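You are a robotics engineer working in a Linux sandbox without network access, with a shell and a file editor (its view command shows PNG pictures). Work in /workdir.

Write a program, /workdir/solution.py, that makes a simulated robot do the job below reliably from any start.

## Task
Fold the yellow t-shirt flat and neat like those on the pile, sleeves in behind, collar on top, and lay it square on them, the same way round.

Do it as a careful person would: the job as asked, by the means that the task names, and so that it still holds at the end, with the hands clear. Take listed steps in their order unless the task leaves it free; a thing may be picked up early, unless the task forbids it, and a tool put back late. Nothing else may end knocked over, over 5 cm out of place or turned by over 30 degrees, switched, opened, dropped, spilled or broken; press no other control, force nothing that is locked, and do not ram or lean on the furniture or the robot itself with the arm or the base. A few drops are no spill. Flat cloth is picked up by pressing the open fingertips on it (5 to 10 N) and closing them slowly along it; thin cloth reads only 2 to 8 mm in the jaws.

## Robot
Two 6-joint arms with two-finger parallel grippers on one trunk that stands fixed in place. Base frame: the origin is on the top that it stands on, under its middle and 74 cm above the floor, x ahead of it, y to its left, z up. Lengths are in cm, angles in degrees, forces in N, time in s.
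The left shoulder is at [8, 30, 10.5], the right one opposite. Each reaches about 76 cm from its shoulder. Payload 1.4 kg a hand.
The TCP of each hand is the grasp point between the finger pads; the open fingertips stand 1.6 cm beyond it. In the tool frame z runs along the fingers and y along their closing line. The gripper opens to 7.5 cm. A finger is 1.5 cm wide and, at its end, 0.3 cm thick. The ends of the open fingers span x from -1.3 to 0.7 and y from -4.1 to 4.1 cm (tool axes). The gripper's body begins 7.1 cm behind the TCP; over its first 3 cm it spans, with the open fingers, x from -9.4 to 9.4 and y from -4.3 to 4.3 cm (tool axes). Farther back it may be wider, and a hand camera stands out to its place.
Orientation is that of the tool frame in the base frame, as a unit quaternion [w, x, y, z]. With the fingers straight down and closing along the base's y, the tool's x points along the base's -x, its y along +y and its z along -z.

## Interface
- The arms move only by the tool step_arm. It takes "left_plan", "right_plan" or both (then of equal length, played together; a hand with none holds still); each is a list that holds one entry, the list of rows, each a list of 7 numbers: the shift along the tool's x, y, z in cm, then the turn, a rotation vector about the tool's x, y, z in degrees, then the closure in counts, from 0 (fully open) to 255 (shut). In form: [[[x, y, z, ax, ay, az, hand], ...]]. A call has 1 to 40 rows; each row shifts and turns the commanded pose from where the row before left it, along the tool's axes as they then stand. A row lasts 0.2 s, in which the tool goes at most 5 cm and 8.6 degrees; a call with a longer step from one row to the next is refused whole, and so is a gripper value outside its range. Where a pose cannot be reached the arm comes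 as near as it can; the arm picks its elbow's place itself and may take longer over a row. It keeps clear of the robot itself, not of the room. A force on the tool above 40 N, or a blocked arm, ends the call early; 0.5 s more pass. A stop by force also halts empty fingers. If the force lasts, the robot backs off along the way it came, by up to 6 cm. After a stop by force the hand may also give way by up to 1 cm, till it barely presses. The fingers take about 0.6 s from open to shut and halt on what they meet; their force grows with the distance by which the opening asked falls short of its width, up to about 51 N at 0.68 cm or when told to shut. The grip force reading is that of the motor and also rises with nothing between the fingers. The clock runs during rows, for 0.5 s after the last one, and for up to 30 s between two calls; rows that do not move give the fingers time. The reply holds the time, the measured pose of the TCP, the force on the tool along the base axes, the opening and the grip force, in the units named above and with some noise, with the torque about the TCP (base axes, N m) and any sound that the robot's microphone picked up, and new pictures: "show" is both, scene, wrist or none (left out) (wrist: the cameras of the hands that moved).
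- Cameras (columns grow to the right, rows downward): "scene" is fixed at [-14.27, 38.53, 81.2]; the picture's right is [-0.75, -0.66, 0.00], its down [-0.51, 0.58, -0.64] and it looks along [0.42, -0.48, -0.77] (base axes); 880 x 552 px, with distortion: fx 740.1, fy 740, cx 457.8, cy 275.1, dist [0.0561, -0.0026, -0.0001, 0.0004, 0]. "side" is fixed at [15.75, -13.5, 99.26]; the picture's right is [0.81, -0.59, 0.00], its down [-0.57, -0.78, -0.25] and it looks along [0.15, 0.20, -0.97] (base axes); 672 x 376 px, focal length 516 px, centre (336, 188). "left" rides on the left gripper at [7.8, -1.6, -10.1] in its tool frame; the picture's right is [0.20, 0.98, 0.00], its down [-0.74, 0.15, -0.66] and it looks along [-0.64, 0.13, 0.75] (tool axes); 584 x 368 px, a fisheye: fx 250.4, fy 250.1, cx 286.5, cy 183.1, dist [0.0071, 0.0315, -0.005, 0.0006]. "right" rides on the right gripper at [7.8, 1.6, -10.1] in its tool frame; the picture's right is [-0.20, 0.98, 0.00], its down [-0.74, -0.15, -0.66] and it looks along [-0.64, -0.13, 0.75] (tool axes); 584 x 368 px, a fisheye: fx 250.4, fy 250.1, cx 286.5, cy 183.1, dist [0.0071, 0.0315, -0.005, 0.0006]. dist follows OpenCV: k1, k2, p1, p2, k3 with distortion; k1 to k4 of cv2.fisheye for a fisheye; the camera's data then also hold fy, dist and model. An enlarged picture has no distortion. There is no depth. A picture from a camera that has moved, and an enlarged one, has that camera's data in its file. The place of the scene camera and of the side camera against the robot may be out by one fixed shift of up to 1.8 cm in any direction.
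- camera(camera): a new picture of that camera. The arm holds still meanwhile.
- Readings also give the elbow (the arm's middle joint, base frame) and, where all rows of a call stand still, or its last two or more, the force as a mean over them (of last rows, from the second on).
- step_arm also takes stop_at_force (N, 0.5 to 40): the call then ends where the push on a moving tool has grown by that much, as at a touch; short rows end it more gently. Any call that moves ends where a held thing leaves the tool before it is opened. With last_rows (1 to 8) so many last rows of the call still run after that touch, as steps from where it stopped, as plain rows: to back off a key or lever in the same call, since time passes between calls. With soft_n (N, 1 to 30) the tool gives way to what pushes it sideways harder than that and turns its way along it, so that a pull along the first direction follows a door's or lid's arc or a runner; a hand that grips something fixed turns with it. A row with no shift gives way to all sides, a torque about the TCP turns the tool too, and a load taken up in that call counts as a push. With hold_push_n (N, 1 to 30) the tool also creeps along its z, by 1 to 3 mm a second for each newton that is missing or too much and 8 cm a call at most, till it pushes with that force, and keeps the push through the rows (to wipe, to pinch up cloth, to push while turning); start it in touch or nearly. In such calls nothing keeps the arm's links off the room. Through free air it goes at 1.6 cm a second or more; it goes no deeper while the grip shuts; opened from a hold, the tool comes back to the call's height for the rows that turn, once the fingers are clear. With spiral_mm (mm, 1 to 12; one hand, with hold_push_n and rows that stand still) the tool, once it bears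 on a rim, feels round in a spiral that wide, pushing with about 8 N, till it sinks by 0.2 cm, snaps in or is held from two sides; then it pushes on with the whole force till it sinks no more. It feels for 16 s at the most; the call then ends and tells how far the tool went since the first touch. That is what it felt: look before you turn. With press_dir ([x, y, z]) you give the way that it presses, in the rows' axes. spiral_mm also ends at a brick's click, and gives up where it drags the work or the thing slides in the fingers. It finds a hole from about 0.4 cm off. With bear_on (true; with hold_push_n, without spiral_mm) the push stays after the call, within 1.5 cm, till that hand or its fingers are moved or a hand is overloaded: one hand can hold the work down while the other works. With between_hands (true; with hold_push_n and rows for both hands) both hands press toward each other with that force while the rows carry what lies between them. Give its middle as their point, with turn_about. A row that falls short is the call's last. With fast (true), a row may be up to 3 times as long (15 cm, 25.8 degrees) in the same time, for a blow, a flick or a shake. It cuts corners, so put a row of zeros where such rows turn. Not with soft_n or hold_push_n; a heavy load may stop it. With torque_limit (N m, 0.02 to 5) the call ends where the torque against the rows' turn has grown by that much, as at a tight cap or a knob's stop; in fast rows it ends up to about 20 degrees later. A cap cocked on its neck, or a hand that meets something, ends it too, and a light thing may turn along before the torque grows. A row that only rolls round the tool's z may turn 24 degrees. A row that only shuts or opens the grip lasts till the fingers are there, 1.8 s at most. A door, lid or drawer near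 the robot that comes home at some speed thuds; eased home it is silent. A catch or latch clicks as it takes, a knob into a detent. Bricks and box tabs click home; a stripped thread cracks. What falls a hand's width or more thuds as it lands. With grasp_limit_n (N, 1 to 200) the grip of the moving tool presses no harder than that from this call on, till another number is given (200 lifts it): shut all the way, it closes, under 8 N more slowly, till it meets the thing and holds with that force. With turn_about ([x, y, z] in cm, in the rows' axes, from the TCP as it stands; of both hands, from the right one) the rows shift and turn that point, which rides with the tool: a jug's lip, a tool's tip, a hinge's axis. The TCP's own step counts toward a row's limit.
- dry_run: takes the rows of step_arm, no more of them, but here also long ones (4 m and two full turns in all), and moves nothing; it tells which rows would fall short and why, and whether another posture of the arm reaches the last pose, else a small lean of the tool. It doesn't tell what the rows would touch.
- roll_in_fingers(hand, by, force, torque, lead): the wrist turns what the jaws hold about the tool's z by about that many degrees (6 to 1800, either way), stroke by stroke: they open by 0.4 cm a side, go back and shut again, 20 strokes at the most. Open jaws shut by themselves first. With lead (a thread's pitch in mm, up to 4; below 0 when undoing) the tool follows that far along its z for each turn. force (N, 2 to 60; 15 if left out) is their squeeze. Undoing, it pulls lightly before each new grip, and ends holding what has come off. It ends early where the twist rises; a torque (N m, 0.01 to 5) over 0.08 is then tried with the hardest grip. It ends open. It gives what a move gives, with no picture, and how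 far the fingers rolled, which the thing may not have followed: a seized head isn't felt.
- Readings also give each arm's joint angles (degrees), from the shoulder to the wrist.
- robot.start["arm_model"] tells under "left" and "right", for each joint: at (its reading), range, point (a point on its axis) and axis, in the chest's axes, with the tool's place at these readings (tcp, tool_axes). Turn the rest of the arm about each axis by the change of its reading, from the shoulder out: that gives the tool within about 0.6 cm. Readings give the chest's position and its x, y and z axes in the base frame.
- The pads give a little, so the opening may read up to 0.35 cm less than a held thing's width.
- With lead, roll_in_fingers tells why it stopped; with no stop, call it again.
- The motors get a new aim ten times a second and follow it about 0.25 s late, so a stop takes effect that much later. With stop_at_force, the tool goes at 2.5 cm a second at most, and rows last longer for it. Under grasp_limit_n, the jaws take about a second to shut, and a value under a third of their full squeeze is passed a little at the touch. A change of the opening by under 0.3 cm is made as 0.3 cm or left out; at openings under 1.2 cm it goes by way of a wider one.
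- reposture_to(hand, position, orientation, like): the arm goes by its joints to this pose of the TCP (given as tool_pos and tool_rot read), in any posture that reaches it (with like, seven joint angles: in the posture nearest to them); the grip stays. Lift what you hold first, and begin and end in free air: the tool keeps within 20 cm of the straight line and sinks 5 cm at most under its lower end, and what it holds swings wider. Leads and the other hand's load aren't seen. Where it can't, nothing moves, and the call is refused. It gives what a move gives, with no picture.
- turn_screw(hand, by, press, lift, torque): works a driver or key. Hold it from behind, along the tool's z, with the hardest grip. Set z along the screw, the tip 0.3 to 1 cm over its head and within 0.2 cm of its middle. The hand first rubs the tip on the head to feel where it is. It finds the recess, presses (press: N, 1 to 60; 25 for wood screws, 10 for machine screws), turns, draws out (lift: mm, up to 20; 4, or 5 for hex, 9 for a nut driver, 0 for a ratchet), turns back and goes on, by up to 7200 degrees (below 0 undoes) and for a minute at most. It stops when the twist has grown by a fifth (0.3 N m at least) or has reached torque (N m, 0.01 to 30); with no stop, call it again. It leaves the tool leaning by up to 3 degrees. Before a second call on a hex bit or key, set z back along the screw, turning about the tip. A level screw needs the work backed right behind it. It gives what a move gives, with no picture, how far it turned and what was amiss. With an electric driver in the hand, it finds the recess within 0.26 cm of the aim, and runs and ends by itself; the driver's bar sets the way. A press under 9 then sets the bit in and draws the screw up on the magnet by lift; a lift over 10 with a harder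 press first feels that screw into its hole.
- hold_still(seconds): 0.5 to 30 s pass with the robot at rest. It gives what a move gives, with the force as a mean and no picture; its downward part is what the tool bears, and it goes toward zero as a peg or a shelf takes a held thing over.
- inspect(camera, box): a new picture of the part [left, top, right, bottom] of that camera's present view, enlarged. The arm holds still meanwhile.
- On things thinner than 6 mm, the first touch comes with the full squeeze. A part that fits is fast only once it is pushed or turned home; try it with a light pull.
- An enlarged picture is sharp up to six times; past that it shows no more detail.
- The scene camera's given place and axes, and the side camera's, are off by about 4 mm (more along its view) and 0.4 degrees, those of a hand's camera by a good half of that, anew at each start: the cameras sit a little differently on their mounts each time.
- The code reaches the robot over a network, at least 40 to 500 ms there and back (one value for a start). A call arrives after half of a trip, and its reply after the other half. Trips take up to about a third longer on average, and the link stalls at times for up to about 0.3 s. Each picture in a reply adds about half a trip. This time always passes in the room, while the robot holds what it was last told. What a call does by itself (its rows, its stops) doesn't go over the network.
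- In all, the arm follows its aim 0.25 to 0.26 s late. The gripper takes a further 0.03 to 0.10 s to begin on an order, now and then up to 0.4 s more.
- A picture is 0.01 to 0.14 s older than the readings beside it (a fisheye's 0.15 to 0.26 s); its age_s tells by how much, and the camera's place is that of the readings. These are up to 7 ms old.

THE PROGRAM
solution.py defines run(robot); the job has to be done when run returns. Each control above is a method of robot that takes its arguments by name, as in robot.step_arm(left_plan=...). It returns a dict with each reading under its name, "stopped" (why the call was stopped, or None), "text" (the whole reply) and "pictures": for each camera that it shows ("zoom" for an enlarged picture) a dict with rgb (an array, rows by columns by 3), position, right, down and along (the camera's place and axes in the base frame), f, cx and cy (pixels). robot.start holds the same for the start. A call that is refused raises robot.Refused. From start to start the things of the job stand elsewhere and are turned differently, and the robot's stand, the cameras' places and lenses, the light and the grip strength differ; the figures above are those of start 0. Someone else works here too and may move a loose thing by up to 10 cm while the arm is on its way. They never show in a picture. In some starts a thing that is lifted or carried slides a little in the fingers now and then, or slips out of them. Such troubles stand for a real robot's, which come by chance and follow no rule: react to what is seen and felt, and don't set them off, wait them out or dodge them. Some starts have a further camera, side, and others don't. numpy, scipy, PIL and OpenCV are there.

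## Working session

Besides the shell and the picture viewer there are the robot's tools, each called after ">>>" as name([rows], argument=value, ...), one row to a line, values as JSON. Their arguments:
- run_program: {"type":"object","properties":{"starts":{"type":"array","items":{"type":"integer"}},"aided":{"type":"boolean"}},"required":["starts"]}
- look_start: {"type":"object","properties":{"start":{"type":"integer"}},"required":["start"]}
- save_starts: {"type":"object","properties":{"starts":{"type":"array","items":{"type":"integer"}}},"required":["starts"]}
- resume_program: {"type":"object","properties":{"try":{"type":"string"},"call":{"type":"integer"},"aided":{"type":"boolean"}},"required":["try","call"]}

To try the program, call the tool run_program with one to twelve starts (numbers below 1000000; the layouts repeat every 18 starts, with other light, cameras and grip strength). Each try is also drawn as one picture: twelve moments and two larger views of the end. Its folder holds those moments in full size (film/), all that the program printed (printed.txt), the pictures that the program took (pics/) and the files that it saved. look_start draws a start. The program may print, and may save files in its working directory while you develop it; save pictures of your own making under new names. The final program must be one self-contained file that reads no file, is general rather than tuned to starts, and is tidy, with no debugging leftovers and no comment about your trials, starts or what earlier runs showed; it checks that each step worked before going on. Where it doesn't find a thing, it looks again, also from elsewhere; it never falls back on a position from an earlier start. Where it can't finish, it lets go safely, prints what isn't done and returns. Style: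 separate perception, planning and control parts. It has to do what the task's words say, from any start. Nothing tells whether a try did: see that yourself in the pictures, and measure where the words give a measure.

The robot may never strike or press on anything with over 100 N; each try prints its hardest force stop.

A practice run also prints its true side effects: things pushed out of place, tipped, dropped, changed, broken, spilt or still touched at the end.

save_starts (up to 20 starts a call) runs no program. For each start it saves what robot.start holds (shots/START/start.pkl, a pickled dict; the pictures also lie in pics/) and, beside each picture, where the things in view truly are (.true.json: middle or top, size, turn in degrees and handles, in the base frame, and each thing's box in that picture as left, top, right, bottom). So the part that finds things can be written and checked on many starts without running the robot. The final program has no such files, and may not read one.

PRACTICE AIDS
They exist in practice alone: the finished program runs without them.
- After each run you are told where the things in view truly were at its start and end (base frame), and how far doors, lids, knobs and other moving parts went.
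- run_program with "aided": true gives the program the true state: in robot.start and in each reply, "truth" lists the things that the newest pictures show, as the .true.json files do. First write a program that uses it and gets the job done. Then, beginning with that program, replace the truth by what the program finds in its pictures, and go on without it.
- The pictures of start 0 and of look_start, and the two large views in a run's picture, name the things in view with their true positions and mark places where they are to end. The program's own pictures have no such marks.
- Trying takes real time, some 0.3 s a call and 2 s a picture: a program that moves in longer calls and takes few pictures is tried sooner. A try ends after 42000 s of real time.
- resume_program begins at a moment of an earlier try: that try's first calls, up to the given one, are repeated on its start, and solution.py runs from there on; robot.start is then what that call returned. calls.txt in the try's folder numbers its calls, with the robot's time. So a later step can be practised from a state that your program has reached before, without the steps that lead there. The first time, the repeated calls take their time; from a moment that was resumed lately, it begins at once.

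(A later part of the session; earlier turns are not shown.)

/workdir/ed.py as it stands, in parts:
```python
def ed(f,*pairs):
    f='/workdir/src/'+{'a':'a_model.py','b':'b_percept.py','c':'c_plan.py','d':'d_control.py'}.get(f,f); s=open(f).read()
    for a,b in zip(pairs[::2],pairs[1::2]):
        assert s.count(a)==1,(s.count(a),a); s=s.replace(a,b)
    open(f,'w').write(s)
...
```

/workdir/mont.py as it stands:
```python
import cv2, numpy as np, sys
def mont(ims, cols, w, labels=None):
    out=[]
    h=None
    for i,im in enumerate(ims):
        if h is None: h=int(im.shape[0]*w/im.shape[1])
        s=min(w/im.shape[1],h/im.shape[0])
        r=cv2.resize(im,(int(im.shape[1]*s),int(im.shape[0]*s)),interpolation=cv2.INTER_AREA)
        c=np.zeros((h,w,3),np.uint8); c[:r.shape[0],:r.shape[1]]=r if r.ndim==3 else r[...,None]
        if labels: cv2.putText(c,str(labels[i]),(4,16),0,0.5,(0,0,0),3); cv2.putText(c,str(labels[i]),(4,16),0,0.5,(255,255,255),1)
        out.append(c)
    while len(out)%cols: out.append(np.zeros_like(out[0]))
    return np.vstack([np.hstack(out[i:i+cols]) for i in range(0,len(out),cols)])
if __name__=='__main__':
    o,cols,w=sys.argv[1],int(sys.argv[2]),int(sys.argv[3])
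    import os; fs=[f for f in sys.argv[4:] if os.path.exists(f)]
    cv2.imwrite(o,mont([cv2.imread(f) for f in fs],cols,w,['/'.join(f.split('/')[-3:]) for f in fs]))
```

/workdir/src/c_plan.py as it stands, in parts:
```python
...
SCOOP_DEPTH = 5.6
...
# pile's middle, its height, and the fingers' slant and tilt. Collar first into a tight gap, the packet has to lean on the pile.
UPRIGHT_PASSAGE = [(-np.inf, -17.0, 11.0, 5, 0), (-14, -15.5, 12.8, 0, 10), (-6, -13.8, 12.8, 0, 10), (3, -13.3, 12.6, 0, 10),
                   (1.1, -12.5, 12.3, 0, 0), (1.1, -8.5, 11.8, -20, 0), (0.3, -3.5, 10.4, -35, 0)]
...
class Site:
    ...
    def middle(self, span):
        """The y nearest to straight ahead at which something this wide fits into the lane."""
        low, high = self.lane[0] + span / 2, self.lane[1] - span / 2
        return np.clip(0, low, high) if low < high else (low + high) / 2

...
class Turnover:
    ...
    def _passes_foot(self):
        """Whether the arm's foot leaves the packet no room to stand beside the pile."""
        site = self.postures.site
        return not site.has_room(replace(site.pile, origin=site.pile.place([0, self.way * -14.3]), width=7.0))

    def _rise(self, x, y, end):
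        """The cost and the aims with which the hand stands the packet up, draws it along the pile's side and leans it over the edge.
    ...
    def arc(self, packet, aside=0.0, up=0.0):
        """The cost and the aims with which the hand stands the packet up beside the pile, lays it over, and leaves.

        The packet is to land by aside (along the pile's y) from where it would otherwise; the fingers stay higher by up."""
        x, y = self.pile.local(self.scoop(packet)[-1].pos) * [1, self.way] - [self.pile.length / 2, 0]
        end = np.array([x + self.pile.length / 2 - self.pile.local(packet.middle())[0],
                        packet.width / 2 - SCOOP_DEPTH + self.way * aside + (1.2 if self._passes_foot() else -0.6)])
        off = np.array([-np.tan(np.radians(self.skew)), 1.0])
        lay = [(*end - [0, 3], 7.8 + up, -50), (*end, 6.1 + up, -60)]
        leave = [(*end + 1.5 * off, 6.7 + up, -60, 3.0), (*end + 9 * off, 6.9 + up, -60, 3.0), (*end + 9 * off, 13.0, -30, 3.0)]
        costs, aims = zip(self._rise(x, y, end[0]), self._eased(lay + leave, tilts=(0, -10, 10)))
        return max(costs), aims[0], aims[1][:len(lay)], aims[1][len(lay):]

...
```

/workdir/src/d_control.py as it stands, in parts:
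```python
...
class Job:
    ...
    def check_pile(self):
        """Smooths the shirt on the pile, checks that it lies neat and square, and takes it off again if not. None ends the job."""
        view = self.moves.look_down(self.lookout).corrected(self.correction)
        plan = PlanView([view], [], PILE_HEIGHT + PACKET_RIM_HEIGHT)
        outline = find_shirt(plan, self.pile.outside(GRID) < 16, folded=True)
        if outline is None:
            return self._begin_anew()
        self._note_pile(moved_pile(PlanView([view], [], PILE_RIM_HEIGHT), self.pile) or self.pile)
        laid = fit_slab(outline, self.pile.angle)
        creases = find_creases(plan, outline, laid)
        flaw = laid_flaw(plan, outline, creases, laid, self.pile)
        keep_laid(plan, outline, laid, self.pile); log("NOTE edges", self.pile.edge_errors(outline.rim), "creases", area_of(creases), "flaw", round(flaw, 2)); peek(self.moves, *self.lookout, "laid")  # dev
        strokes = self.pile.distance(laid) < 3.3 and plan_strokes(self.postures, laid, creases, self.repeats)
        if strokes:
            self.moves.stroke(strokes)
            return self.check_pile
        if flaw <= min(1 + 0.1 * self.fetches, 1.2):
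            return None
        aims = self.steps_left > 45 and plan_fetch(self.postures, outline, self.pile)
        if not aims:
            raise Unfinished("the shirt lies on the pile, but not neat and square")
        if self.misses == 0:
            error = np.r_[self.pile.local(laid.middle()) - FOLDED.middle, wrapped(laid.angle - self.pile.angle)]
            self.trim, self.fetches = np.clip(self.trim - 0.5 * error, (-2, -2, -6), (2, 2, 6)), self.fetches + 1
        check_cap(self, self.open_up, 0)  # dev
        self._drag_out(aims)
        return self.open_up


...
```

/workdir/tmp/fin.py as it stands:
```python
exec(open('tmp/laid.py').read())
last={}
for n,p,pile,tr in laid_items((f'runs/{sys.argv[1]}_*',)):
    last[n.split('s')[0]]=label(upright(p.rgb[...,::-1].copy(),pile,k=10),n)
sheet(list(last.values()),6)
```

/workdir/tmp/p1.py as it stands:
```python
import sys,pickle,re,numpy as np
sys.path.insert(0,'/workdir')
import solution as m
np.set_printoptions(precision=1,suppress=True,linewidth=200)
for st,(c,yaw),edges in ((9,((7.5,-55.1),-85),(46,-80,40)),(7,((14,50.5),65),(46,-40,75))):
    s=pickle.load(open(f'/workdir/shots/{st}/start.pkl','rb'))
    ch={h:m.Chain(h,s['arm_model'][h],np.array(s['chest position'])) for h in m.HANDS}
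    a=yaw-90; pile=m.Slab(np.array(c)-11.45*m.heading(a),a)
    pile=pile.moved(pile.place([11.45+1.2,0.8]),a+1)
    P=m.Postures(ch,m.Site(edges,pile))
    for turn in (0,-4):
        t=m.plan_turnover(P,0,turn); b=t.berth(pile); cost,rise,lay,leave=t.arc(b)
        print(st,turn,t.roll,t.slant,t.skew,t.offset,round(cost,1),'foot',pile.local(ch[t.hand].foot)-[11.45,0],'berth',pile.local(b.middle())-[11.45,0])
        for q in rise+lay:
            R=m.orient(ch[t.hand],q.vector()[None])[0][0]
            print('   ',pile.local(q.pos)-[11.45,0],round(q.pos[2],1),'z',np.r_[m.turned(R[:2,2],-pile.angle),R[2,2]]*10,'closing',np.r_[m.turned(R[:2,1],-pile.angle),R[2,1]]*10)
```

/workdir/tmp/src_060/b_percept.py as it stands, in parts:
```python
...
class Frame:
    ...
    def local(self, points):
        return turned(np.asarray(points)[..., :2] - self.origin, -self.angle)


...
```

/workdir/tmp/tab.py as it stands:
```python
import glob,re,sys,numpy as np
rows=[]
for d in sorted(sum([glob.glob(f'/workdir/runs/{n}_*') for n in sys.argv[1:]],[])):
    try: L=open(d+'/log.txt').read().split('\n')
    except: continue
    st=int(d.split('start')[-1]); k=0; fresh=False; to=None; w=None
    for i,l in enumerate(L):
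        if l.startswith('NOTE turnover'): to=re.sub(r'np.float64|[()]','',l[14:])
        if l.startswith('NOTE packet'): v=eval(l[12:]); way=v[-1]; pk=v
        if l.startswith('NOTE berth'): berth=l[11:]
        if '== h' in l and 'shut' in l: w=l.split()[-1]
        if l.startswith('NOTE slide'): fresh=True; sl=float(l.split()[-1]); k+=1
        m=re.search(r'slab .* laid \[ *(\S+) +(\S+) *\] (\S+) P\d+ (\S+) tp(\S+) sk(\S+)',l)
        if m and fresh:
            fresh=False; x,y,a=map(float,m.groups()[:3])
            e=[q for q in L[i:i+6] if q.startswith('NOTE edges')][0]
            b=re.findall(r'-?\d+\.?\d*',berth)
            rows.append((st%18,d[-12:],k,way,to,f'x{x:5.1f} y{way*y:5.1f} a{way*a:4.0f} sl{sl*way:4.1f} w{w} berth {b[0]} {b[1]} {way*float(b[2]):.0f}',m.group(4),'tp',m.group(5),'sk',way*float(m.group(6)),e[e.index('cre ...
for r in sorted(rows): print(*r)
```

```bash
cd /workdir && cp -r src tmp/src_066 && cat > tmp/e.py <<'E'
from ed import *
ed('c',
"[(-np.inf, -17.0, 11.0, 5, 0), (-14, -15.5, 12.8, 0, 10), (-6, -13.8, 12.8, 0, 10), (3, -13.3, 12.6, 0, 10),",
"[(-np.inf, -16.5, 11.0, 5, 0), (-14, -14.4, 12.8, 0, 10), (-6, -13.4, 12.8, 0, 10), (3, -13.4, 12.6, 0, 10),",
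"""        end = np.array([x + self.pile.length / 2 - self.pile.local(packet.middle())[0],
                        packet.width / 2 - SCOOP_DEPTH + self.way * aside + (1.2 if self._passes_foot() else -0.6)])
""",
"""        mark = x + self.pile.length / 2 - self.pile.local(packet.middle())[0]
        end = np.array([mark, packet.width / 2 - SCOOP_DEPTH + self.way * aside]) + ((0.6, 0.5) if self._passes_foot() else (0.0, -0.5))
""",
"self._rise(x, y, end[0])", "self._rise(x, y, mark)")
ed('d',"self.trim - 0.5 * error","self.trim - 0.6 * error")
E
python tmp/e.py; sed -i 's/^CAP, REDO = .*/CAP, REDO = 330, False/' src/dev.py; python build.py; python tmp/p1.py | head -12; timeout 500 python fake.py 7 heap,up,first,strip,pack,piled 2>&1 | tail -4
```

```text
9 0 -1 45 10 -18.0 6.9 foot [ -2.3 -25.9] berth [-18.  -21.7]
    [-18.  -22.6] 6.0 z [ 1.7  7.8 -6.1] closing [ 0.  -6.2 -7.9]
    [-18.  -16.5] 11.0 z [ 1.7  0.9 -9.8] closing [  0.  -10.   -0.9]
    [-14.  -14.4] 12.8 z [ 1.8  1.6 -9.7] closing [-0.1 -9.9 -1.6]
    [ -6.  -13.4] 12.8 z [ 2.   3.1 -9.3] closing [-0.1 -9.5 -3.2]
    [  3.  -13.4] 12.6 z [ 3.9  1.9 -9. ] closing [ 0.1 -9.8 -2.1]
    [  1.1 -12.5] 12.3 z [ 1.7  1.7 -9.7] closing [-0.  -9.8 -1.7]
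    [ 1.1 -8.5] 11.8 z [ 1.7 -0.9 -9.8] closing [  0.  -10.    0.9]
    [ 0.3 -3.5] 10.4 z [ 1.7 -1.7 -9.7] closing [-0.  -9.8  1.7]
    [0.6 1.3] 7.8 z [ 1.7 -2.5 -9.5] closing [-0.  -9.7  2.6]
    [0.6 4.3] 6.1 z [ 1.8 -2.9 -9.4] closing [-0.  -9.6  2.9]
9 -4 -1 45 10 -16.5 6.4 foot [ -2.3 -25.9] berth [-18.  -20.5]
t 55.8 left STAND [18. 28.  2.] 1.0
t 61.4 right STAND [ 15. -28.   4.] 0.7
t 83.0 right STAND [ 15. -29.   4.] 0.9
Not done: cap.
```

```bash
cd /workdir && grep -E "STEP|NOTE (edges|slide|turn)|laid" log.txt | tail -8 | cut -c1-160
```

```text
(no output)
```

```bash
cd /workdir && tail -12 fake.py; f=$(ls -t $(find /tmp /workdir/tmp -name log.txt -mmin -10 2>/dev/null) | head -1); echo $f; grep -E "STEP|NOTE (edges|slide|turn)|laid" $f | tail -8 | cut -c1-160
```

```text
                if sc in('strip','pack'): P[:,1]=np.clip(P[:,1],-9.5,9.5)
                if sc=='pack': P[:,0]=np.minimum(P[:,0],22)
                if sc!='piled': poly(T(P),(210,170,40))
                if sc=='up': poly(T([[12,0],[20,4],[20,-4]]),(220,220,220))
            pic['rgb']=im
        return dict(pictures={camera:pic},text='',stopped=None,truth=s.start['truth'])
    def inspect(s,camera,box): return dict(s.s,pictures={'zoom':s.camera(camera)['pictures'][camera]})
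if __name__=='__main__':
    sp=importlib.util.spec_from_file_location('solution','/workdir/solution.py'); m=importlib.util.module_from_spec(sp); sys.modules['solution']=m; sp.loader.exec_module(m)
    d=f'/workdir/tmp/fake_start{sys.argv[1]}'; os.makedirs(d,exist_ok=True); os.chdir(d)
    try: m.run(Fake(int(sys.argv[1]),m,sys.argv[2].split(',')))
    except Done: print('scenarios used up')
/workdir/tmp/fake_start7/log.txt
STEP open_up 249.2
STEP open_up 261.8
STEP open_up 274.4
STEP open_up 287.0
STEP open_up 299.6
STEP open_up 312.2
STEP open_up 324.8
STEP open_up 337.4
```

```bash
cd /workdir && grep -E "STEP|^== s|TROUBLE|NOTE" tmp/fake_start7/log.txt | head -40 | cut -c1-140; python mont.py tmp/a.jpg 3 500 tmp/fake_start7/s0[3-8].jpg
```

```text
NOTE resting [array([31.2, 42.3, 14. ]), array([ 31.2, -42.3,  14. ])]
STEP survey 0.0
== s01 pile 63 0.96 [-0.1  0.2] -0.1 []
NOTE relocate 0.71 1.1
== s02 pile [0. 0.] 0.1 []
NOTE correction [ 0.1  0.6  0.2  0.4  0.1 -0.3]
NOTE flanks {'left': np.float64(80.55), 'right': inf} 35.25 84.75
NOTE resting [array([31.2, 42.3, 14. ]), array([ 31.2, -42.3,  14. ])]
STEP open_up 7.6
== s03 corner None A260 P0 w0 t8 [(array([27.7, 16.4]), 30, np.float64(6.0))]
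STEP open_up 18.8
== s04 fold 78 A1387 P31 w0 t19 [(array([ 27.7, -20.5]), 203, 4.2), (array([13.6, 12.8]), 203, 4.2)]
STEP open_up 33.2
== s05 fold 57 A1127 P0 w2 t33 [(array([ 33.6, -18.6]), 180, 4.2), (array([33.7, 17.1]), 180, 4.2)]
STEP open_up 47.6
== s06 corner None A797 P0 w4 t48 [(array([31.9, 18.4]), 46, np.float64(5.0)), (array([ 14.5, -20.9]), 211, np.float64(5.0))]
STEP open_up 65.0
== s07 corner None A398 P0 w5 t65 [(array([32. , -2.4]), 48, np.float64(5.0)), (array([ 18.4, -23.3]), 81, np.float64(5.0))]
STEP open_up 85.4
== s08 corner None A222 P0 w6 t91 [(array([ 5.2, 47.8]), 155, 6.0)]
TROUBLE a hand holds no cloth
STEP open_up 98.0
== s09 corner None A222 P0 w6 t104 [(array([ 5.2, 47.8]), 155, 6.0)]
TROUBLE a hand holds no cloth
STEP open_up 110.6
== s10 corner None A222 P0 w6 t116 [(array([ 5.2, 47.8]), 155, 6.0)]
TROUBLE a hand holds no cloth
STEP open_up 123.2
== s11 corner None A222 P0 w6 t129 [(array([ 5.2, 47.8]), 155, 6.0)]
TROUBLE a hand holds no cloth
STEP open_up 135.8
== s12 corner None A222 P0 w6 t141 [(array([ 5.2, 47.8]), 155, 6.0)]
TROUBLE a hand holds no cloth
STEP open_up 148.4
== s13 corner None A222 P0 w6 t154 [(array([ 5.2, 47.8]), 155, 6.0)]
TROUBLE a hand holds no cloth
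STEP open_up 161.0
== s14 corner None A223 P0 w6 t167 [(array([ 5.2, 47.8]), 155, 6.0)]
TROUBLE a hand holds no cloth
STEP open_up 173.6
```

View /workdir/tmp/a.jpg

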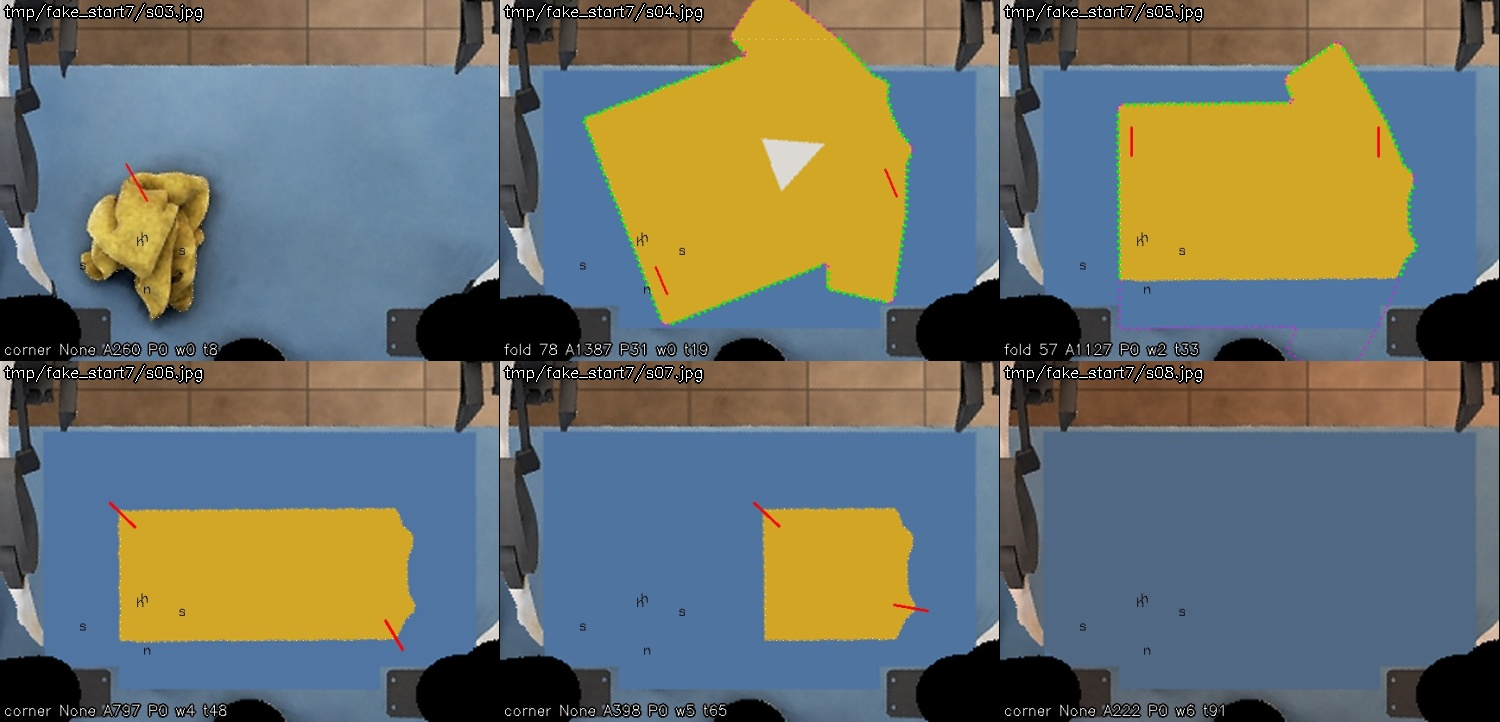

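>>> run_program(starts=[297,315,279,333,261,243,225,385,367,349,331,386], aided=true)

```text
start 297: the program ran to its end; ended at 247 s after 129 calls; force stops 0; side effects: none; picture: runs/067_start297/film.png
truly, at the start (base frame, cm): yellow t-shirt middle [20.6, -13.6, 3.6], its own corners (two of the hem, then the upper outer ends) [[19.7, -14.2, 2.4], [20.0, -15.0, 0.1], [23.8, -10.1, 0.1], [19.3, -23.8, 0.1]], the middle of its top edge [26.7, -17.2, 0.5], 18% lying open; sun cap middle [43.0, -64.0, 4.7], turned -20.0 degrees; folded teal t-shirt middle [7.5, -55.1, 3.1], turned -85.0 degrees; folded red t-shirt middle [7.7, -55.7, 1.0], turned -88.0 degrees
truly, at the end (base frame, cm): yellow t-shirt middle [5.2, -58.4, 5.4], its own corners (two of the hem, then the upper outer ends) [[12.7, -46.3, 4.8], [14.7, -59.0, 5.0], [6.2, -52.3, 4.6], [9.7, -61.0, 5.5]], the middle of its top edge [16.2, -56.9, 4.3], 27% lying open; sun cap middle [43.0, -64.0, 4.7], turned -20.0 degrees; folded teal t-shirt middle [7.6, -56.4, 3.1], turned -83.0 degrees; folded red t-shirt middle [7.7, -56.0, 1.0], turned -88.0 degrees
Not done: cap.

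start 315: the program ran to its end; ended at 256 s after 124 calls; force stops 0; side effects: none; picture: runs/067_start315/film.png
truly, at the start (base frame, cm): yellow t-shirt middle [20.6, -13.6, 3.6], its own corners (two of the hem, then the upper outer ends) [[19.7, -14.2, 2.4], [20.0, -15.0, 0.1], [23.8, -10.1, 0.1], [19.3, -23.8, 0.1]], the middle of its top edge [26.7, -17.2, 0.5], 18% lying open; sun cap middle [43.0, -64.0, 4.7], turned -20.0 degrees; folded teal t-shirt middle [7.5, -55.1, 3.1], turned -85.0 degrees; folded red t-shirt middle [7.7, -55.7, 1.0], turned -88.0 degrees
truly, at the end (base frame, cm): yellow t-shirt middle [5.1, -56.8, 5.4], its own corners (two of the hem, then the upper outer ends) [[13.2, -46.7, 4.4], [12.8, -58.6, 5.1], [7.9, -51.0, 4.8], [8.5, -60.1, 5.8]], the middle of its top edge [17.3, -55.3, 4.3], 29% lying open; folded teal t-shirt middle [7.7, -56.0, 3.1], turned -84.0 degrees; folded red t-shirt middle [7.7, -55.8, 1.0], turned -88.0 degrees

start 279: the program ran to its end; ended at 253 s after 131 calls; force stops 0; side effects: none; picture: runs/067_start279/film.png
truly, at the start (base frame, cm): yellow t-shirt middle [20.6, -13.6, 3.6], its own corners (two of the hem, then the upper outer ends) [[19.7, -14.2, 2.4], [20.0, -15.0, 0.1], [23.8, -10.1, 0.1], [19.3, -23.8, 0.1]], the middle of its top edge [26.7, -17.2, 0.5], 18% lying open; sun cap middle [43.0, -64.0, 4.7], turned -20.0 degrees; folded teal t-shirt middle [7.5, -55.1, 3.1], turned -85.0 degrees; folded red t-shirt middle [7.7, -55.7, 1.0], turned -88.0 degrees
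truly, at the end (base frame, cm): yellow t-shirt middle [5.5, -55.3, 5.3], its own corners (two of the hem, then the upper outer ends) [[13.7, -48.8, 4.4], [14.9, -58.5, 4.6], [7.7, -50.5, 5.4], [9.9, -58.8, 5.6]], the middle of its top edge [17.5, -53.7, 4.3], 30% lying open; folded teal t-shirt middle [7.5, -55.1, 3.1], turned -85.0 degrees; folded red t-shirt middle [7.7, -55.7, 1.0], turned -88.0 degrees

start 333: the program ran to its end; ended at 302 s after 156 calls; force stops 0; side effects: none; picture: runs/067_start333/film.png
truly, at the start (base frame, cm): yellow t-shirt middle [20.6, -13.6, 3.6], its own corners (two of the hem, then the upper outer ends) [[19.7, -14.2, 2.4], [20.0, -15.0, 0.1], [23.8, -10.1, 0.1], [19.3, -23.8, 0.1]], the middle of its top edge [26.7, -17.2, 0.5], 18% lying open; sun cap middle [43.0, -64.0, 4.7], turned -20.0 degrees; folded teal t-shirt middle [7.5, -55.1, 3.1], turned -85.0 degrees; folded red t-shirt middle [7.7, -55.7, 1.0], turned -88.0 degrees
truly, at the end (base frame, cm): yellow t-shirt middle [5.7, -56.4, 5.4], its own corners (two of the hem, then the upper outer ends) [[13.9, -49.3, 4.8], [14.0, -58.9, 4.4], [7.0, -51.1, 5.4], [10.8, -58.8, 6.2]], the middle of its top edge [17.9, -55.1, 4.3], 29% lying open; folded teal t-shirt middle [7.6, -55.3, 3.1], turned -86.0 degrees; folded red t-shirt middle [7.7, -55.7, 1.0], turned -88.0 degrees

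start 261: the program ran to its end; ended at 338 s after 177 calls; force stops 0; side effects: none; picture: runs/067_start261/film.png
truly, at the start (base frame, cm): yellow t-shirt middle [20.6, -13.6, 3.6], its own corners (two of the hem, then the upper outer ends) [[19.7, -14.2, 2.4], [20.0, -15.0, 0.1], [23.8, -10.1, 0.1], [19.3, -23.8, 0.1]], the middle of its top edge [26.7, -17.2, 0.5], 18% lying open; sun cap middle [43.0, -64.0, 4.7], turned -20.0 degrees; folded teal t-shirt middle [7.5, -55.1, 3.1], turned -85.0 degrees; folded red t-shirt middle [7.7, -55.7, 1.0], turned -88.0 degrees
truly, at the end (base frame, cm): yellow t-shirt middle [24.4, -2.2, 0.9], its own corners (two of the hem, then the upper outer ends) [[25.6, 18.5, 2.2], [27.3, 12.1, 1.6], [20.8, -20.4, 1.9], [40.6, 0.9, 0.1]], the middle of its top edge [24.2, -17.9, 0.2], 62% lying open; sun cap middle [43.0, -64.0, 4.7], turned -20.0 degrees; folded teal t-shirt middle [7.5, -55.1, 3.1], turned -85.0 degrees; folded red t-shirt middle [7.7, -55.7, 1.0], turned -88.0 degrees
Not done: cap.

start 243: the program ran to its end; ended at 305 s after 145 calls; force stops 0; side effects: none; picture: runs/067_start243/film.png
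truly, at the start (base frame, cm): yellow t-shirt middle [20.6, -13.6, 3.6], its own corners (two of the hem, then the upper outer ends) [[19.7, -14.2, 2.4], [20.0, -15.0, 0.1], [23.8, -10.1, 0.1], [19.3, -23.8, 0.1]], the middle of its top edge [26.7, -17.2, 0.5], 18% lying open; sun cap middle [43.0, -64.0, 4.7], turned -20.0 degrees; folded teal t-shirt middle [7.5, -55.1, 3.1], turned -85.0 degrees; folded red t-shirt middle [7.7, -55.7, 1.0], turned -88.0 degrees
truly, at the end (base frame, cm): yellow t-shirt middle [5.3, -60.2, 5.1], its own corners (two of the hem, then the upper outer ends) [[10.4, -47.4, 4.9], [13.0, -59.2, 5.0], [6.3, -53.3, 4.7], [8.9, -61.8, 6.1]], the middle of its top edge [17.5, -59.0, 4.3], 27% lying open; sun cap middle [43.0, -64.0, 4.7], turned -20.0 degrees; folded teal t-shirt middle [7.5, -55.3, 3.1], turned -85.0 degrees; folded red t-shirt middle [7.7, -55.7, 1.0], turned -88.0 degrees
Not done: cap.

start 225: the program ran to its end; ended at 264 s after 120 calls; force stops 0; side effects: none; picture: runs/067_start225/film.png
truly, at the start (base frame, cm): yellow t-shirt middle [20.6, -13.6, 3.6], its own corners (two of the hem, then the upper outer ends) [[19.7, -14.2, 2.4], [20.0, -15.0, 0.1], [23.8, -10.1, 0.1], [19.3, -23.8, 0.1]], the middle of its top edge [26.7, -17.2, 0.5], 18% lying open; sun cap middle [43.0, -64.0, 4.7], turned -20.0 degrees; folded teal t-shirt middle [7.5, -55.1, 3.1], turned -85.0 degrees; folded red t-shirt middle [7.7, -55.7, 1.0], turned -88.0 degrees
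truly, at the end (base frame, cm): yellow t-shirt middle [6.0, -59.3, 5.3], its own corners (two of the hem, then the upper outer ends) [[14.1, -49.0, 4.3], [15.1, -61.0, 4.6], [7.6, -54.5, 5.3], [10.0, -62.4, 5.6]], the middle of its top edge [17.9, -57.9, 4.3], 29% lying open; folded teal t-shirt middle [7.9, -57.9, 3.1], turned -84.0 degrees; folded red t-shirt middle [7.8, -56.4, 1.0], turned -88.0 degrees

start 385: the program ran to its end; ended at 274 s after 132 calls; force stops 0; side effects: none; picture: runs/067_start385/film.png
truly, at the start (base frame, cm): yellow t-shirt middle [19.2, 14.5, 3.6], its own corners (two of the hem, then the upper outer ends) [[19.7, 15.4, 2.4], [19.1, 16.0, 0.1], [17.9, 9.9, 0.1], [15.8, 24.2, 0.1]], the middle of its top edge [12.2, 15.0, 0.5], 18% lying open; folded teal t-shirt middle [14.0, 50.5, 3.1], turned 65.0 degrees; folded red t-shirt middle [14.6, 50.7, 1.0], turned 63.0 degrees
truly, at the end (base frame, cm): yellow t-shirt middle [16.4, 50.2, 5.5], its own corners (two of the hem, then the upper outer ends) [[4.6, 45.0, 2.6], [9.7, 57.0, 4.5], [11.7, 47.7, 5.6], [13.9, 54.4, 5.9]], the middle of its top edge [6.8, 55.3, 4.3], 29% lying open; folded teal t-shirt middle [13.8, 50.9, 3.1], turned 61.0 degrees; folded red t-shirt middle [14.6, 50.7, 1.0], turned 63.0 degrees
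Not done: cap.

start 367: the program ran to its end; ended at 238 s after 117 calls; force stops 0; side effects: none; picture: runs/067_start367/film.png
truly, at the start (base frame, cm): yellow t-shirt middle [19.2, 14.5, 3.6], its own corners (two of the hem, then the upper outer ends) [[19.7, 15.4, 2.4], [19.1, 16.0, 0.1], [17.9, 9.9, 0.1], [15.8, 24.2, 0.1]], the middle of its top edge [12.2, 15.0, 0.5], 18% lying open; folded teal t-shirt middle [14.0, 50.5, 3.1], turned 65.0 degrees; folded red t-shirt middle [14.6, 50.7, 1.0], turned 63.0 degrees
truly, at the end (base frame, cm): yellow t-shirt middle [15.4, 52.0, 5.4], its own corners (two of the hem, then the upper outer ends) [[5.6, 51.2, 4.3], [7.7, 59.6, 4.6], [11.8, 49.3, 5.4], [14.2, 58.6, 5.1]], the middle of its top edge [5.1, 55.6, 4.3], 27% lying open; folded teal t-shirt middle [13.6, 51.4, 3.1], turned 60.0 degrees; folded red t-shirt middle [14.6, 50.7, 1.0], turned 62.0 degrees

start 349: the program ran to its end; ended at 283 s after 148 calls; force stops 0; side effects: none; picture: runs/067_start349/film.png
truly, at the start (base frame, cm): yellow t-shirt middle [19.2, 14.5, 3.6], its own corners (two of the hem, then the upper outer ends) [[19.7, 15.4, 2.4], [19.1, 16.0, 0.1], [17.9, 9.9, 0.1], [15.8, 24.2, 0.1]], the middle of its top edge [12.2, 15.0, 0.5], 18% lying open; folded teal t-shirt middle [14.0, 50.5, 3.1], turned 65.0 degrees; folded red t-shirt middle [14.6, 50.7, 1.0], turned 63.0 degrees
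truly, at the end (base frame, cm): yellow t-shirt middle [16.6, 50.0, 5.9], its own corners (two of the hem, then the upper outer ends) [[13.8, 41.6, 4.8], [8.9, 56.7, 4.6], [12.1, 47.1, 5.3], [14.2, 54.5, 6.5]], the middle of its top edge [7.6, 49.9, 4.3], 25% lying open; folded teal t-shirt middle [14.0, 50.5, 3.1], turned 65.0 degrees; folded red t-shirt middle [14.6, 50.7, 1.0], turned 63.0 degrees
Not done: cap.

start 331: the program ran to its end; ended at 279 s after 133 calls; force stops 0; side effects: none; picture: runs/067_start331/film.png
truly, at the start (base frame, cm): yellow t-shirt middle [19.2, 14.5, 3.6], its own corners (two of the hem, then the upper outer ends) [[19.7, 15.4, 2.4], [19.1, 16.0, 0.1], [17.9, 9.9, 0.1], [15.8, 24.2, 0.1]], the middle of its top edge [12.2, 15.0, 0.5], 18% lying open; folded teal t-shirt middle [14.0, 50.5, 3.1], turned 65.0 degrees; folded red t-shirt middle [14.6, 50.7, 1.0], turned 63.0 degrees
truly, at the end (base frame, cm): yellow t-shirt middle [15.5, 50.8, 5.8], its own corners (two of the hem, then the upper outer ends) [[6.1, 44.2, 4.1], [7.8, 56.5, 4.8], [11.3, 48.8, 5.7], [13.5, 55.0, 6.3]], the middle of its top edge [5.9, 54.5, 4.3], 27% lying open; folded teal t-shirt middle [13.9, 50.8, 3.1], turned 63.0 degrees; folded red t-shirt middle [14.6, 50.7, 1.0], turned 63.0 degrees; sun cap middle [-13.0, 64.0, 4.7], turned 160.0 degrees

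start 386: the program ran to its end; ended at 418 s after 219 calls; force stops 0; side effects: none; picture: runs/067_start386/film.png
truly, at the start (base frame, cm): yellow t-shirt middle [21.7, 1.7, 3.6], its own corners (two of the hem, then the upper outer ends) [[22.6, 2.3, 2.4], [22.3, 3.1, 0.1], [18.5, -1.9, 0.1], [22.9, 11.9, 0.1]], the middle of its top edge [15.6, 5.2, 0.5], 18% lying open; folded teal t-shirt middle [29.6, 50.5, 3.1], turned 111.0 degrees; folded red t-shirt middle [29.4, 51.2, 1.0], turned 108.0 degrees
truly, at the end (base frame, cm): yellow t-shirt middle [31.0, 50.5, 5.4], its own corners (two of the hem, then the upper outer ends) [[25.3, 41.2, 5.2], [24.2, 50.4, 5.1], [29.8, 42.5, 6.0], [25.8, 52.3, 5.8]], the middle of its top edge [19.8, 45.0, 4.3], 30% lying open; folded teal t-shirt middle [29.6, 50.5, 3.1], turned 111.0 degrees; folded red t-shirt middle [29.4, 51.2, 1.0], turned 108.0 degrees; sun cap middle [-8.0, 59.0, 4.7], turned 160.0 degrees
```

```bash
cd /workdir && python tmp/tab.py 067; for d in runs/067_*; do echo "== $d"; grep -h -E "NOTE (edges|shallow)|TROUBLE| laid " $d/log.txt | grep -v "^== " | cut -c1-170; done; python tmp/fin.py 067
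```

```text
7 067_start331 1 1 1, 45, 0, 16.5 x  0.0 y -0.1 a   2 sl 0.4 w0.82 berth 0.6 -0.5 -1 21.3x20.6 tp -2.1 sk -1.0 creases 8.25 flaw 1.18
7 067_start349 1 1 1, 45, 0, 16.5 x  1.2 y -0.2 a   7 sl 0.0 w0.75 berth 0.8 -0.4 -1 21.4x20.5 tp -2.3 sk 0.8 creases 13.625 flaw 1.98
7 067_start367 1 1 1, 45, 0, 18.0 x -0.4 y  0.9 a   3 sl 0.9 w0.9 berth 0.3 -0.2 -0 22.0x19.1 tp -0.7 sk -0.6 creases 11.25 flaw 1.61
7 067_start385 1 1 1, 45, 0, 16.5 x  0.8 y -0.7 a   2 sl 0.6 w0.92 berth 0.6 -0.3 -1 22.0x21.2 tp -0.3 sk -0.8 creases 9.25 flaw 1.32
8 067_start386 1 1 1, 45, 20, 0.0 x -0.5 y -1.3 a   6 sl 0.7 w0.82 berth 0. -0.4 1 24.6x18.8 tp 0.4 sk 1.2 creases 2.875 flaw 0.81
9 067_start225 1 1 -1, 45, 10, -18.0 x -0.1 y  0.3 a   5 sl 2.9 w0.78 berth -0.2 -0.1 2 24.5x20.2 tp -0.9 sk 1.9 creases 15.8125 flaw 2.26
9 067_start243 1 1 -1, 45, 0, -19.5 x -0.5 y -1.2 a   3 sl 0.6 w0.82 berth -0.4 0. 2 22.7x19.9 tp -0.7 sk 4.2 creases 7.0 flaw 1.66
9 067_start279 1 1 -1, 45, 0, -18.0 x  0.1 y -0.7 a   4 sl 0.0 w0.9 berth -0.9 -0.1 2 24.2x19.4 tp 0.5 sk 0.8 creases 8.3125 flaw 1.19
9 067_start297 1 1 -1, 45, 10, -18.0 x -0.2 y -0.5 a   2 sl 1.3 w0.8 berth -0.8 -0. 4 23.0x20.1 tp -2.0 sk 3.2 creases 9.5 flaw 1.36
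9 067_start315 1 1 -1, 45, 0, -19.5 x  0.5 y -0.6 a   3 sl 1.3 w0.93 berth -1. 0. -0 24.5x19.9 tp -1.1 sk 0.9 creases 6.875 flaw 0.98
9 067_start333 1 1 -1, 45, 0, -19.5 x  0.0 y  0.4 a   2 sl 0.3 w0.95 berth -0.7 0. 1 24.8x19.6 tp -0.4 sk 0.3 creases 14.3125 flaw 2.04
== runs/067_start225
   slab [ 18.9 -56.8] 190.6 laid [-0.1  0.3] 5 P46 24.5x20.2 tp-0.9 sk1.9 ov0.8 f0.95 c-0.2
NOTE edges [-1.4 -1.1  0.7  2. ] creases 15.8125 flaw 2.26
   slab [ 18.7 -57.4] 189.7 laid [0.1 0.8] 4 P53 24.4x19.9 tp0.1 sk1.4 ov0.6 f0.96 c0.4
NOTE edges [-0.9 -0.7  1.   2.1] creases 1.3125 flaw 0.86
== runs/067_start243
   slab [ 17.9 -53. ] 189.8 laid [-0.5 -1.2] 3 P48 22.7x19.9 tp-0.7 sk4.2 ov1.6 f0.92 c-0.6
NOTE edges [-0.7 -2.3  0.6 -0.1] creases 7.0 flaw 1.66
   slab [ 17.8 -53. ] 190.8 laid [-0.3 -1. ] 4 P50 22.8x19.9 tp-0.7 sk4.2 ov1.4 f0.93 c-0.4
NOTE edges [-0.6 -2.2  0.6  0. ] creases 0.5625 flaw 1.69
   slab [ 17.6 -53.2] 190.4 laid [-0.2 -0.9] 3 P49 22.7x19.8 tp-1.0 sk3.6 ov1.2 f0.93 c-0.6
NOTE edges [-0.5 -2.1  0.5 -0. ] creases 1.1875 flaw 1.45
   slab [ 17.7 -53.6] 190.8 laid [-0.1 -0.4] 4 P50 22.9x19.7 tp-1.0 sk3.1 ov1.0 f0.94 c-0.4
NOTE edges [-0.5 -1.6  0.5  0.3] creases 0.0625 flaw 1.24
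   slab [ 15.6 -54.2] 204.1 laid [0.8 2.4] 17 P13 21.5x19.4 tp-6.4 sk-8.0 ov1.6 f0.87 c4.6
NOTE edges [-0.2 -0.5  2.9  2.7] creases 24.125 flaw 3.45
== runs/067_start261
TROUBLE a pose was out of reach
== runs/067_start279
   slab [ 18.5 -52.7] 191.1 laid [ 0.1 -0.7] 4 P50 24.2x19.4 tp0.5 sk0.8 ov0.8 f0.96 c0.2
NOTE edges [-0.9 -1.5  1.1  1. ] creases 8.3125 flaw 1.19
   slab [ 18.5 -52.9] 190.8 laid [ 0.2 -0.5] 4 P51 24.5x19.5 tp0.4 sk1.2 ov0.6 f0.96 c0.4
NOTE edges [-1.  -1.5  1.1  0.8] creases 0.8125 flaw 0.63
== runs/067_start297
   slab [ 18.2 -55. ] 187.6 laid [-0.2 -0.5] 2 P48 23.0x20.1 tp-2.0 sk3.2 ov1.3 f0.91 c-1.0
NOTE edges [-0.6 -2.7  0.8  0.3] creases 9.5 flaw 1.36
   slab [ 17.9 -54.7] 189.2 laid [-0.  -0.5] 4 P51 22.9x20.3 tp-2.1 sk3.3 ov1.2 f0.92 c-0.8
NOTE edges [-0.6 -2.7  0.7  0.4] creases 2.9375 flaw 1.31
   slab [ 15.9 -55. ] 196.7 laid [1.6 1. ] 11 P44 22.6x20.3 tp-3.5 sk2.9 ov0.9 f0.93 c2.4
NOTE edges [ 1.  -2.   1.6  2.5] creases 15.9375 flaw 2.28
== runs/067_start315
TROUBLE a hand holds no cloth
   slab [ 18.  -54.6] 189.2 laid [ 0.5 -0.6] 3 P51 24.5x19.9 tp-1.1 sk0.9 ov0.4 f0.94 c-0.4
NOTE edges [-0.7 -1.5  1.4  0.3] creases 6.875 flaw 0.98
   slab [ 17.8 -54.5] 190.5 laid [ 0.8 -0.4] 4 P57 24.6x19.6 tp0.3 sk1.4 ov0.6 f0.95 c0.2
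NOTE edges [-0.5 -1.4  1.8  0.8] creases 0.25 flaw 0.7
== runs/067_start331
   slab [ 4.  55.5] 341.6 laid [ 0.  -0.1] 2 P42 21.3x20.6 tp-2.1 sk-1.0 ov0.7 f0.93 c-0.6
NOTE edges [ 0.4 -1.5 -0.3  1.4] creases 8.25 flaw 1.18
   slab [ 4.2 55.4] 343.4 laid [0.4 0.3] 4 P53 21.6x21.1 tp-0.9 sk1.6 ov0.5 f0.94 c-0.4
NOTE edges [ 0.5 -1.5 -0.1  1.9] creases 0.375 flaw 0.88
== runs/067_start333
   slab [ 18.6 -54.5] 189.1 laid [0.  0.4] 2 P46 24.8x19.6 tp-0.4 sk0.3 ov0.6 f0.94 c-0.2
NOTE edges [-1.3 -0.4  1.2  1.3] creases 14.3125 flaw 2.04
   slab [ 18.6 -54.3] 190.3 laid [-0.   0.5] 4 P50 24.7x19.6 tp0.6 sk0.6 ov0.7 f0.95 c0.2
NOTE edges [-1.4 -0.3  1.2  1.6] creases 4.0 flaw 0.72
== runs/067_start349
   slab [ 5.  53.7] 345.9 laid [ 1.2 -0.2] 7 P48 21.4x20.5 tp-2.3 sk0.8 ov0.6 f0.88 c-0.2
NOTE edges [ 1.6 -1.9  1.   1.1] creases 13.625 flaw 1.98
   slab [ 4.8 53.4] 347.7 laid [ 1.2 -0.3] 9 P49 21.6x20.4 tp-1.1 sk1.2 ov0.7 f0.88 c0.2
NOTE edges [ 1.6 -1.9  1.2  1.3] creases 7.3125 flaw 2.0
   slab [ 4.8 53.9] 346.1 laid [ 1.1 -0.1] 7 P50 21.7x20.2 tp-0.8 sk0.7 ov0.5 f0.89 c0.4
NOTE edges [ 1.5 -1.6  1.1  1.3] creases 7.125 flaw 2.04
== runs/067_start367
   slab [ 4.  57.2] 341.0 laid [-0.4  0.9] 3 P45 22.0x19.1 tp-0.7 sk-0.6 ov0.6 f0.95 c-0.8
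NOTE edges [-0.2  0.  -0.3  1.3] creases 11.25 flaw 1.61
   slab [ 4.3 57.5] 339.6 laid [0.  1.1] 1 P52 22.3x18.9 tp-1.2 sk0.1 ov0.8 f0.96 c-0.2
NOTE edges [ 0.2  0.1 -0.2  1.5] creases 1.9375 flaw 0.61
== runs/067_start385
   slab [ 4.3 54.8] 341.6 laid [ 0.8 -0.7] 2 P37 22.0x21.2 tp-0.3 sk-0.8 ov0.6 f0.92 c0.2
NOTE edges [ 0.8 -2.3  0.7  1. ] creases 9.25 flaw 1.32
   slab [ 4.5 55.2] 342.3 laid [ 1.1 -0.1] 3 P43 22.5x21.5 tp0.9 sk-0.1 ov0.2 f0.94 c0.6
NOTE edges [ 0.9 -1.5  1.1  1.7] creases 1.5625 flaw 1.03
== runs/067_start386
TROUBLE a hand holds no cloth
TROUBLE a hand holds no cloth
TROUBLE a hand holds only one layer
TROUBLE a hand holds only one layer
   slab [19.5 46.8] 27.7 laid [-0.5 -1.3] 6 P51 24.6x18.8 tp0.4 sk1.2 ov0.8 f0.96 c0.2
NOTE edges [-2.  -1.8  0.5 -0.6] creases 2.875 flaw 0.81
   slab [19.5 46.9] 27.4 laid [-0.4 -1.3] 5 P52 24.7x18.9 tp0.2 sk1.2 ov0.8 f0.95 c0.2
NOTE edges [-1.9 -1.8  0.7 -0.6] creases 0.0 flaw 0.74
```

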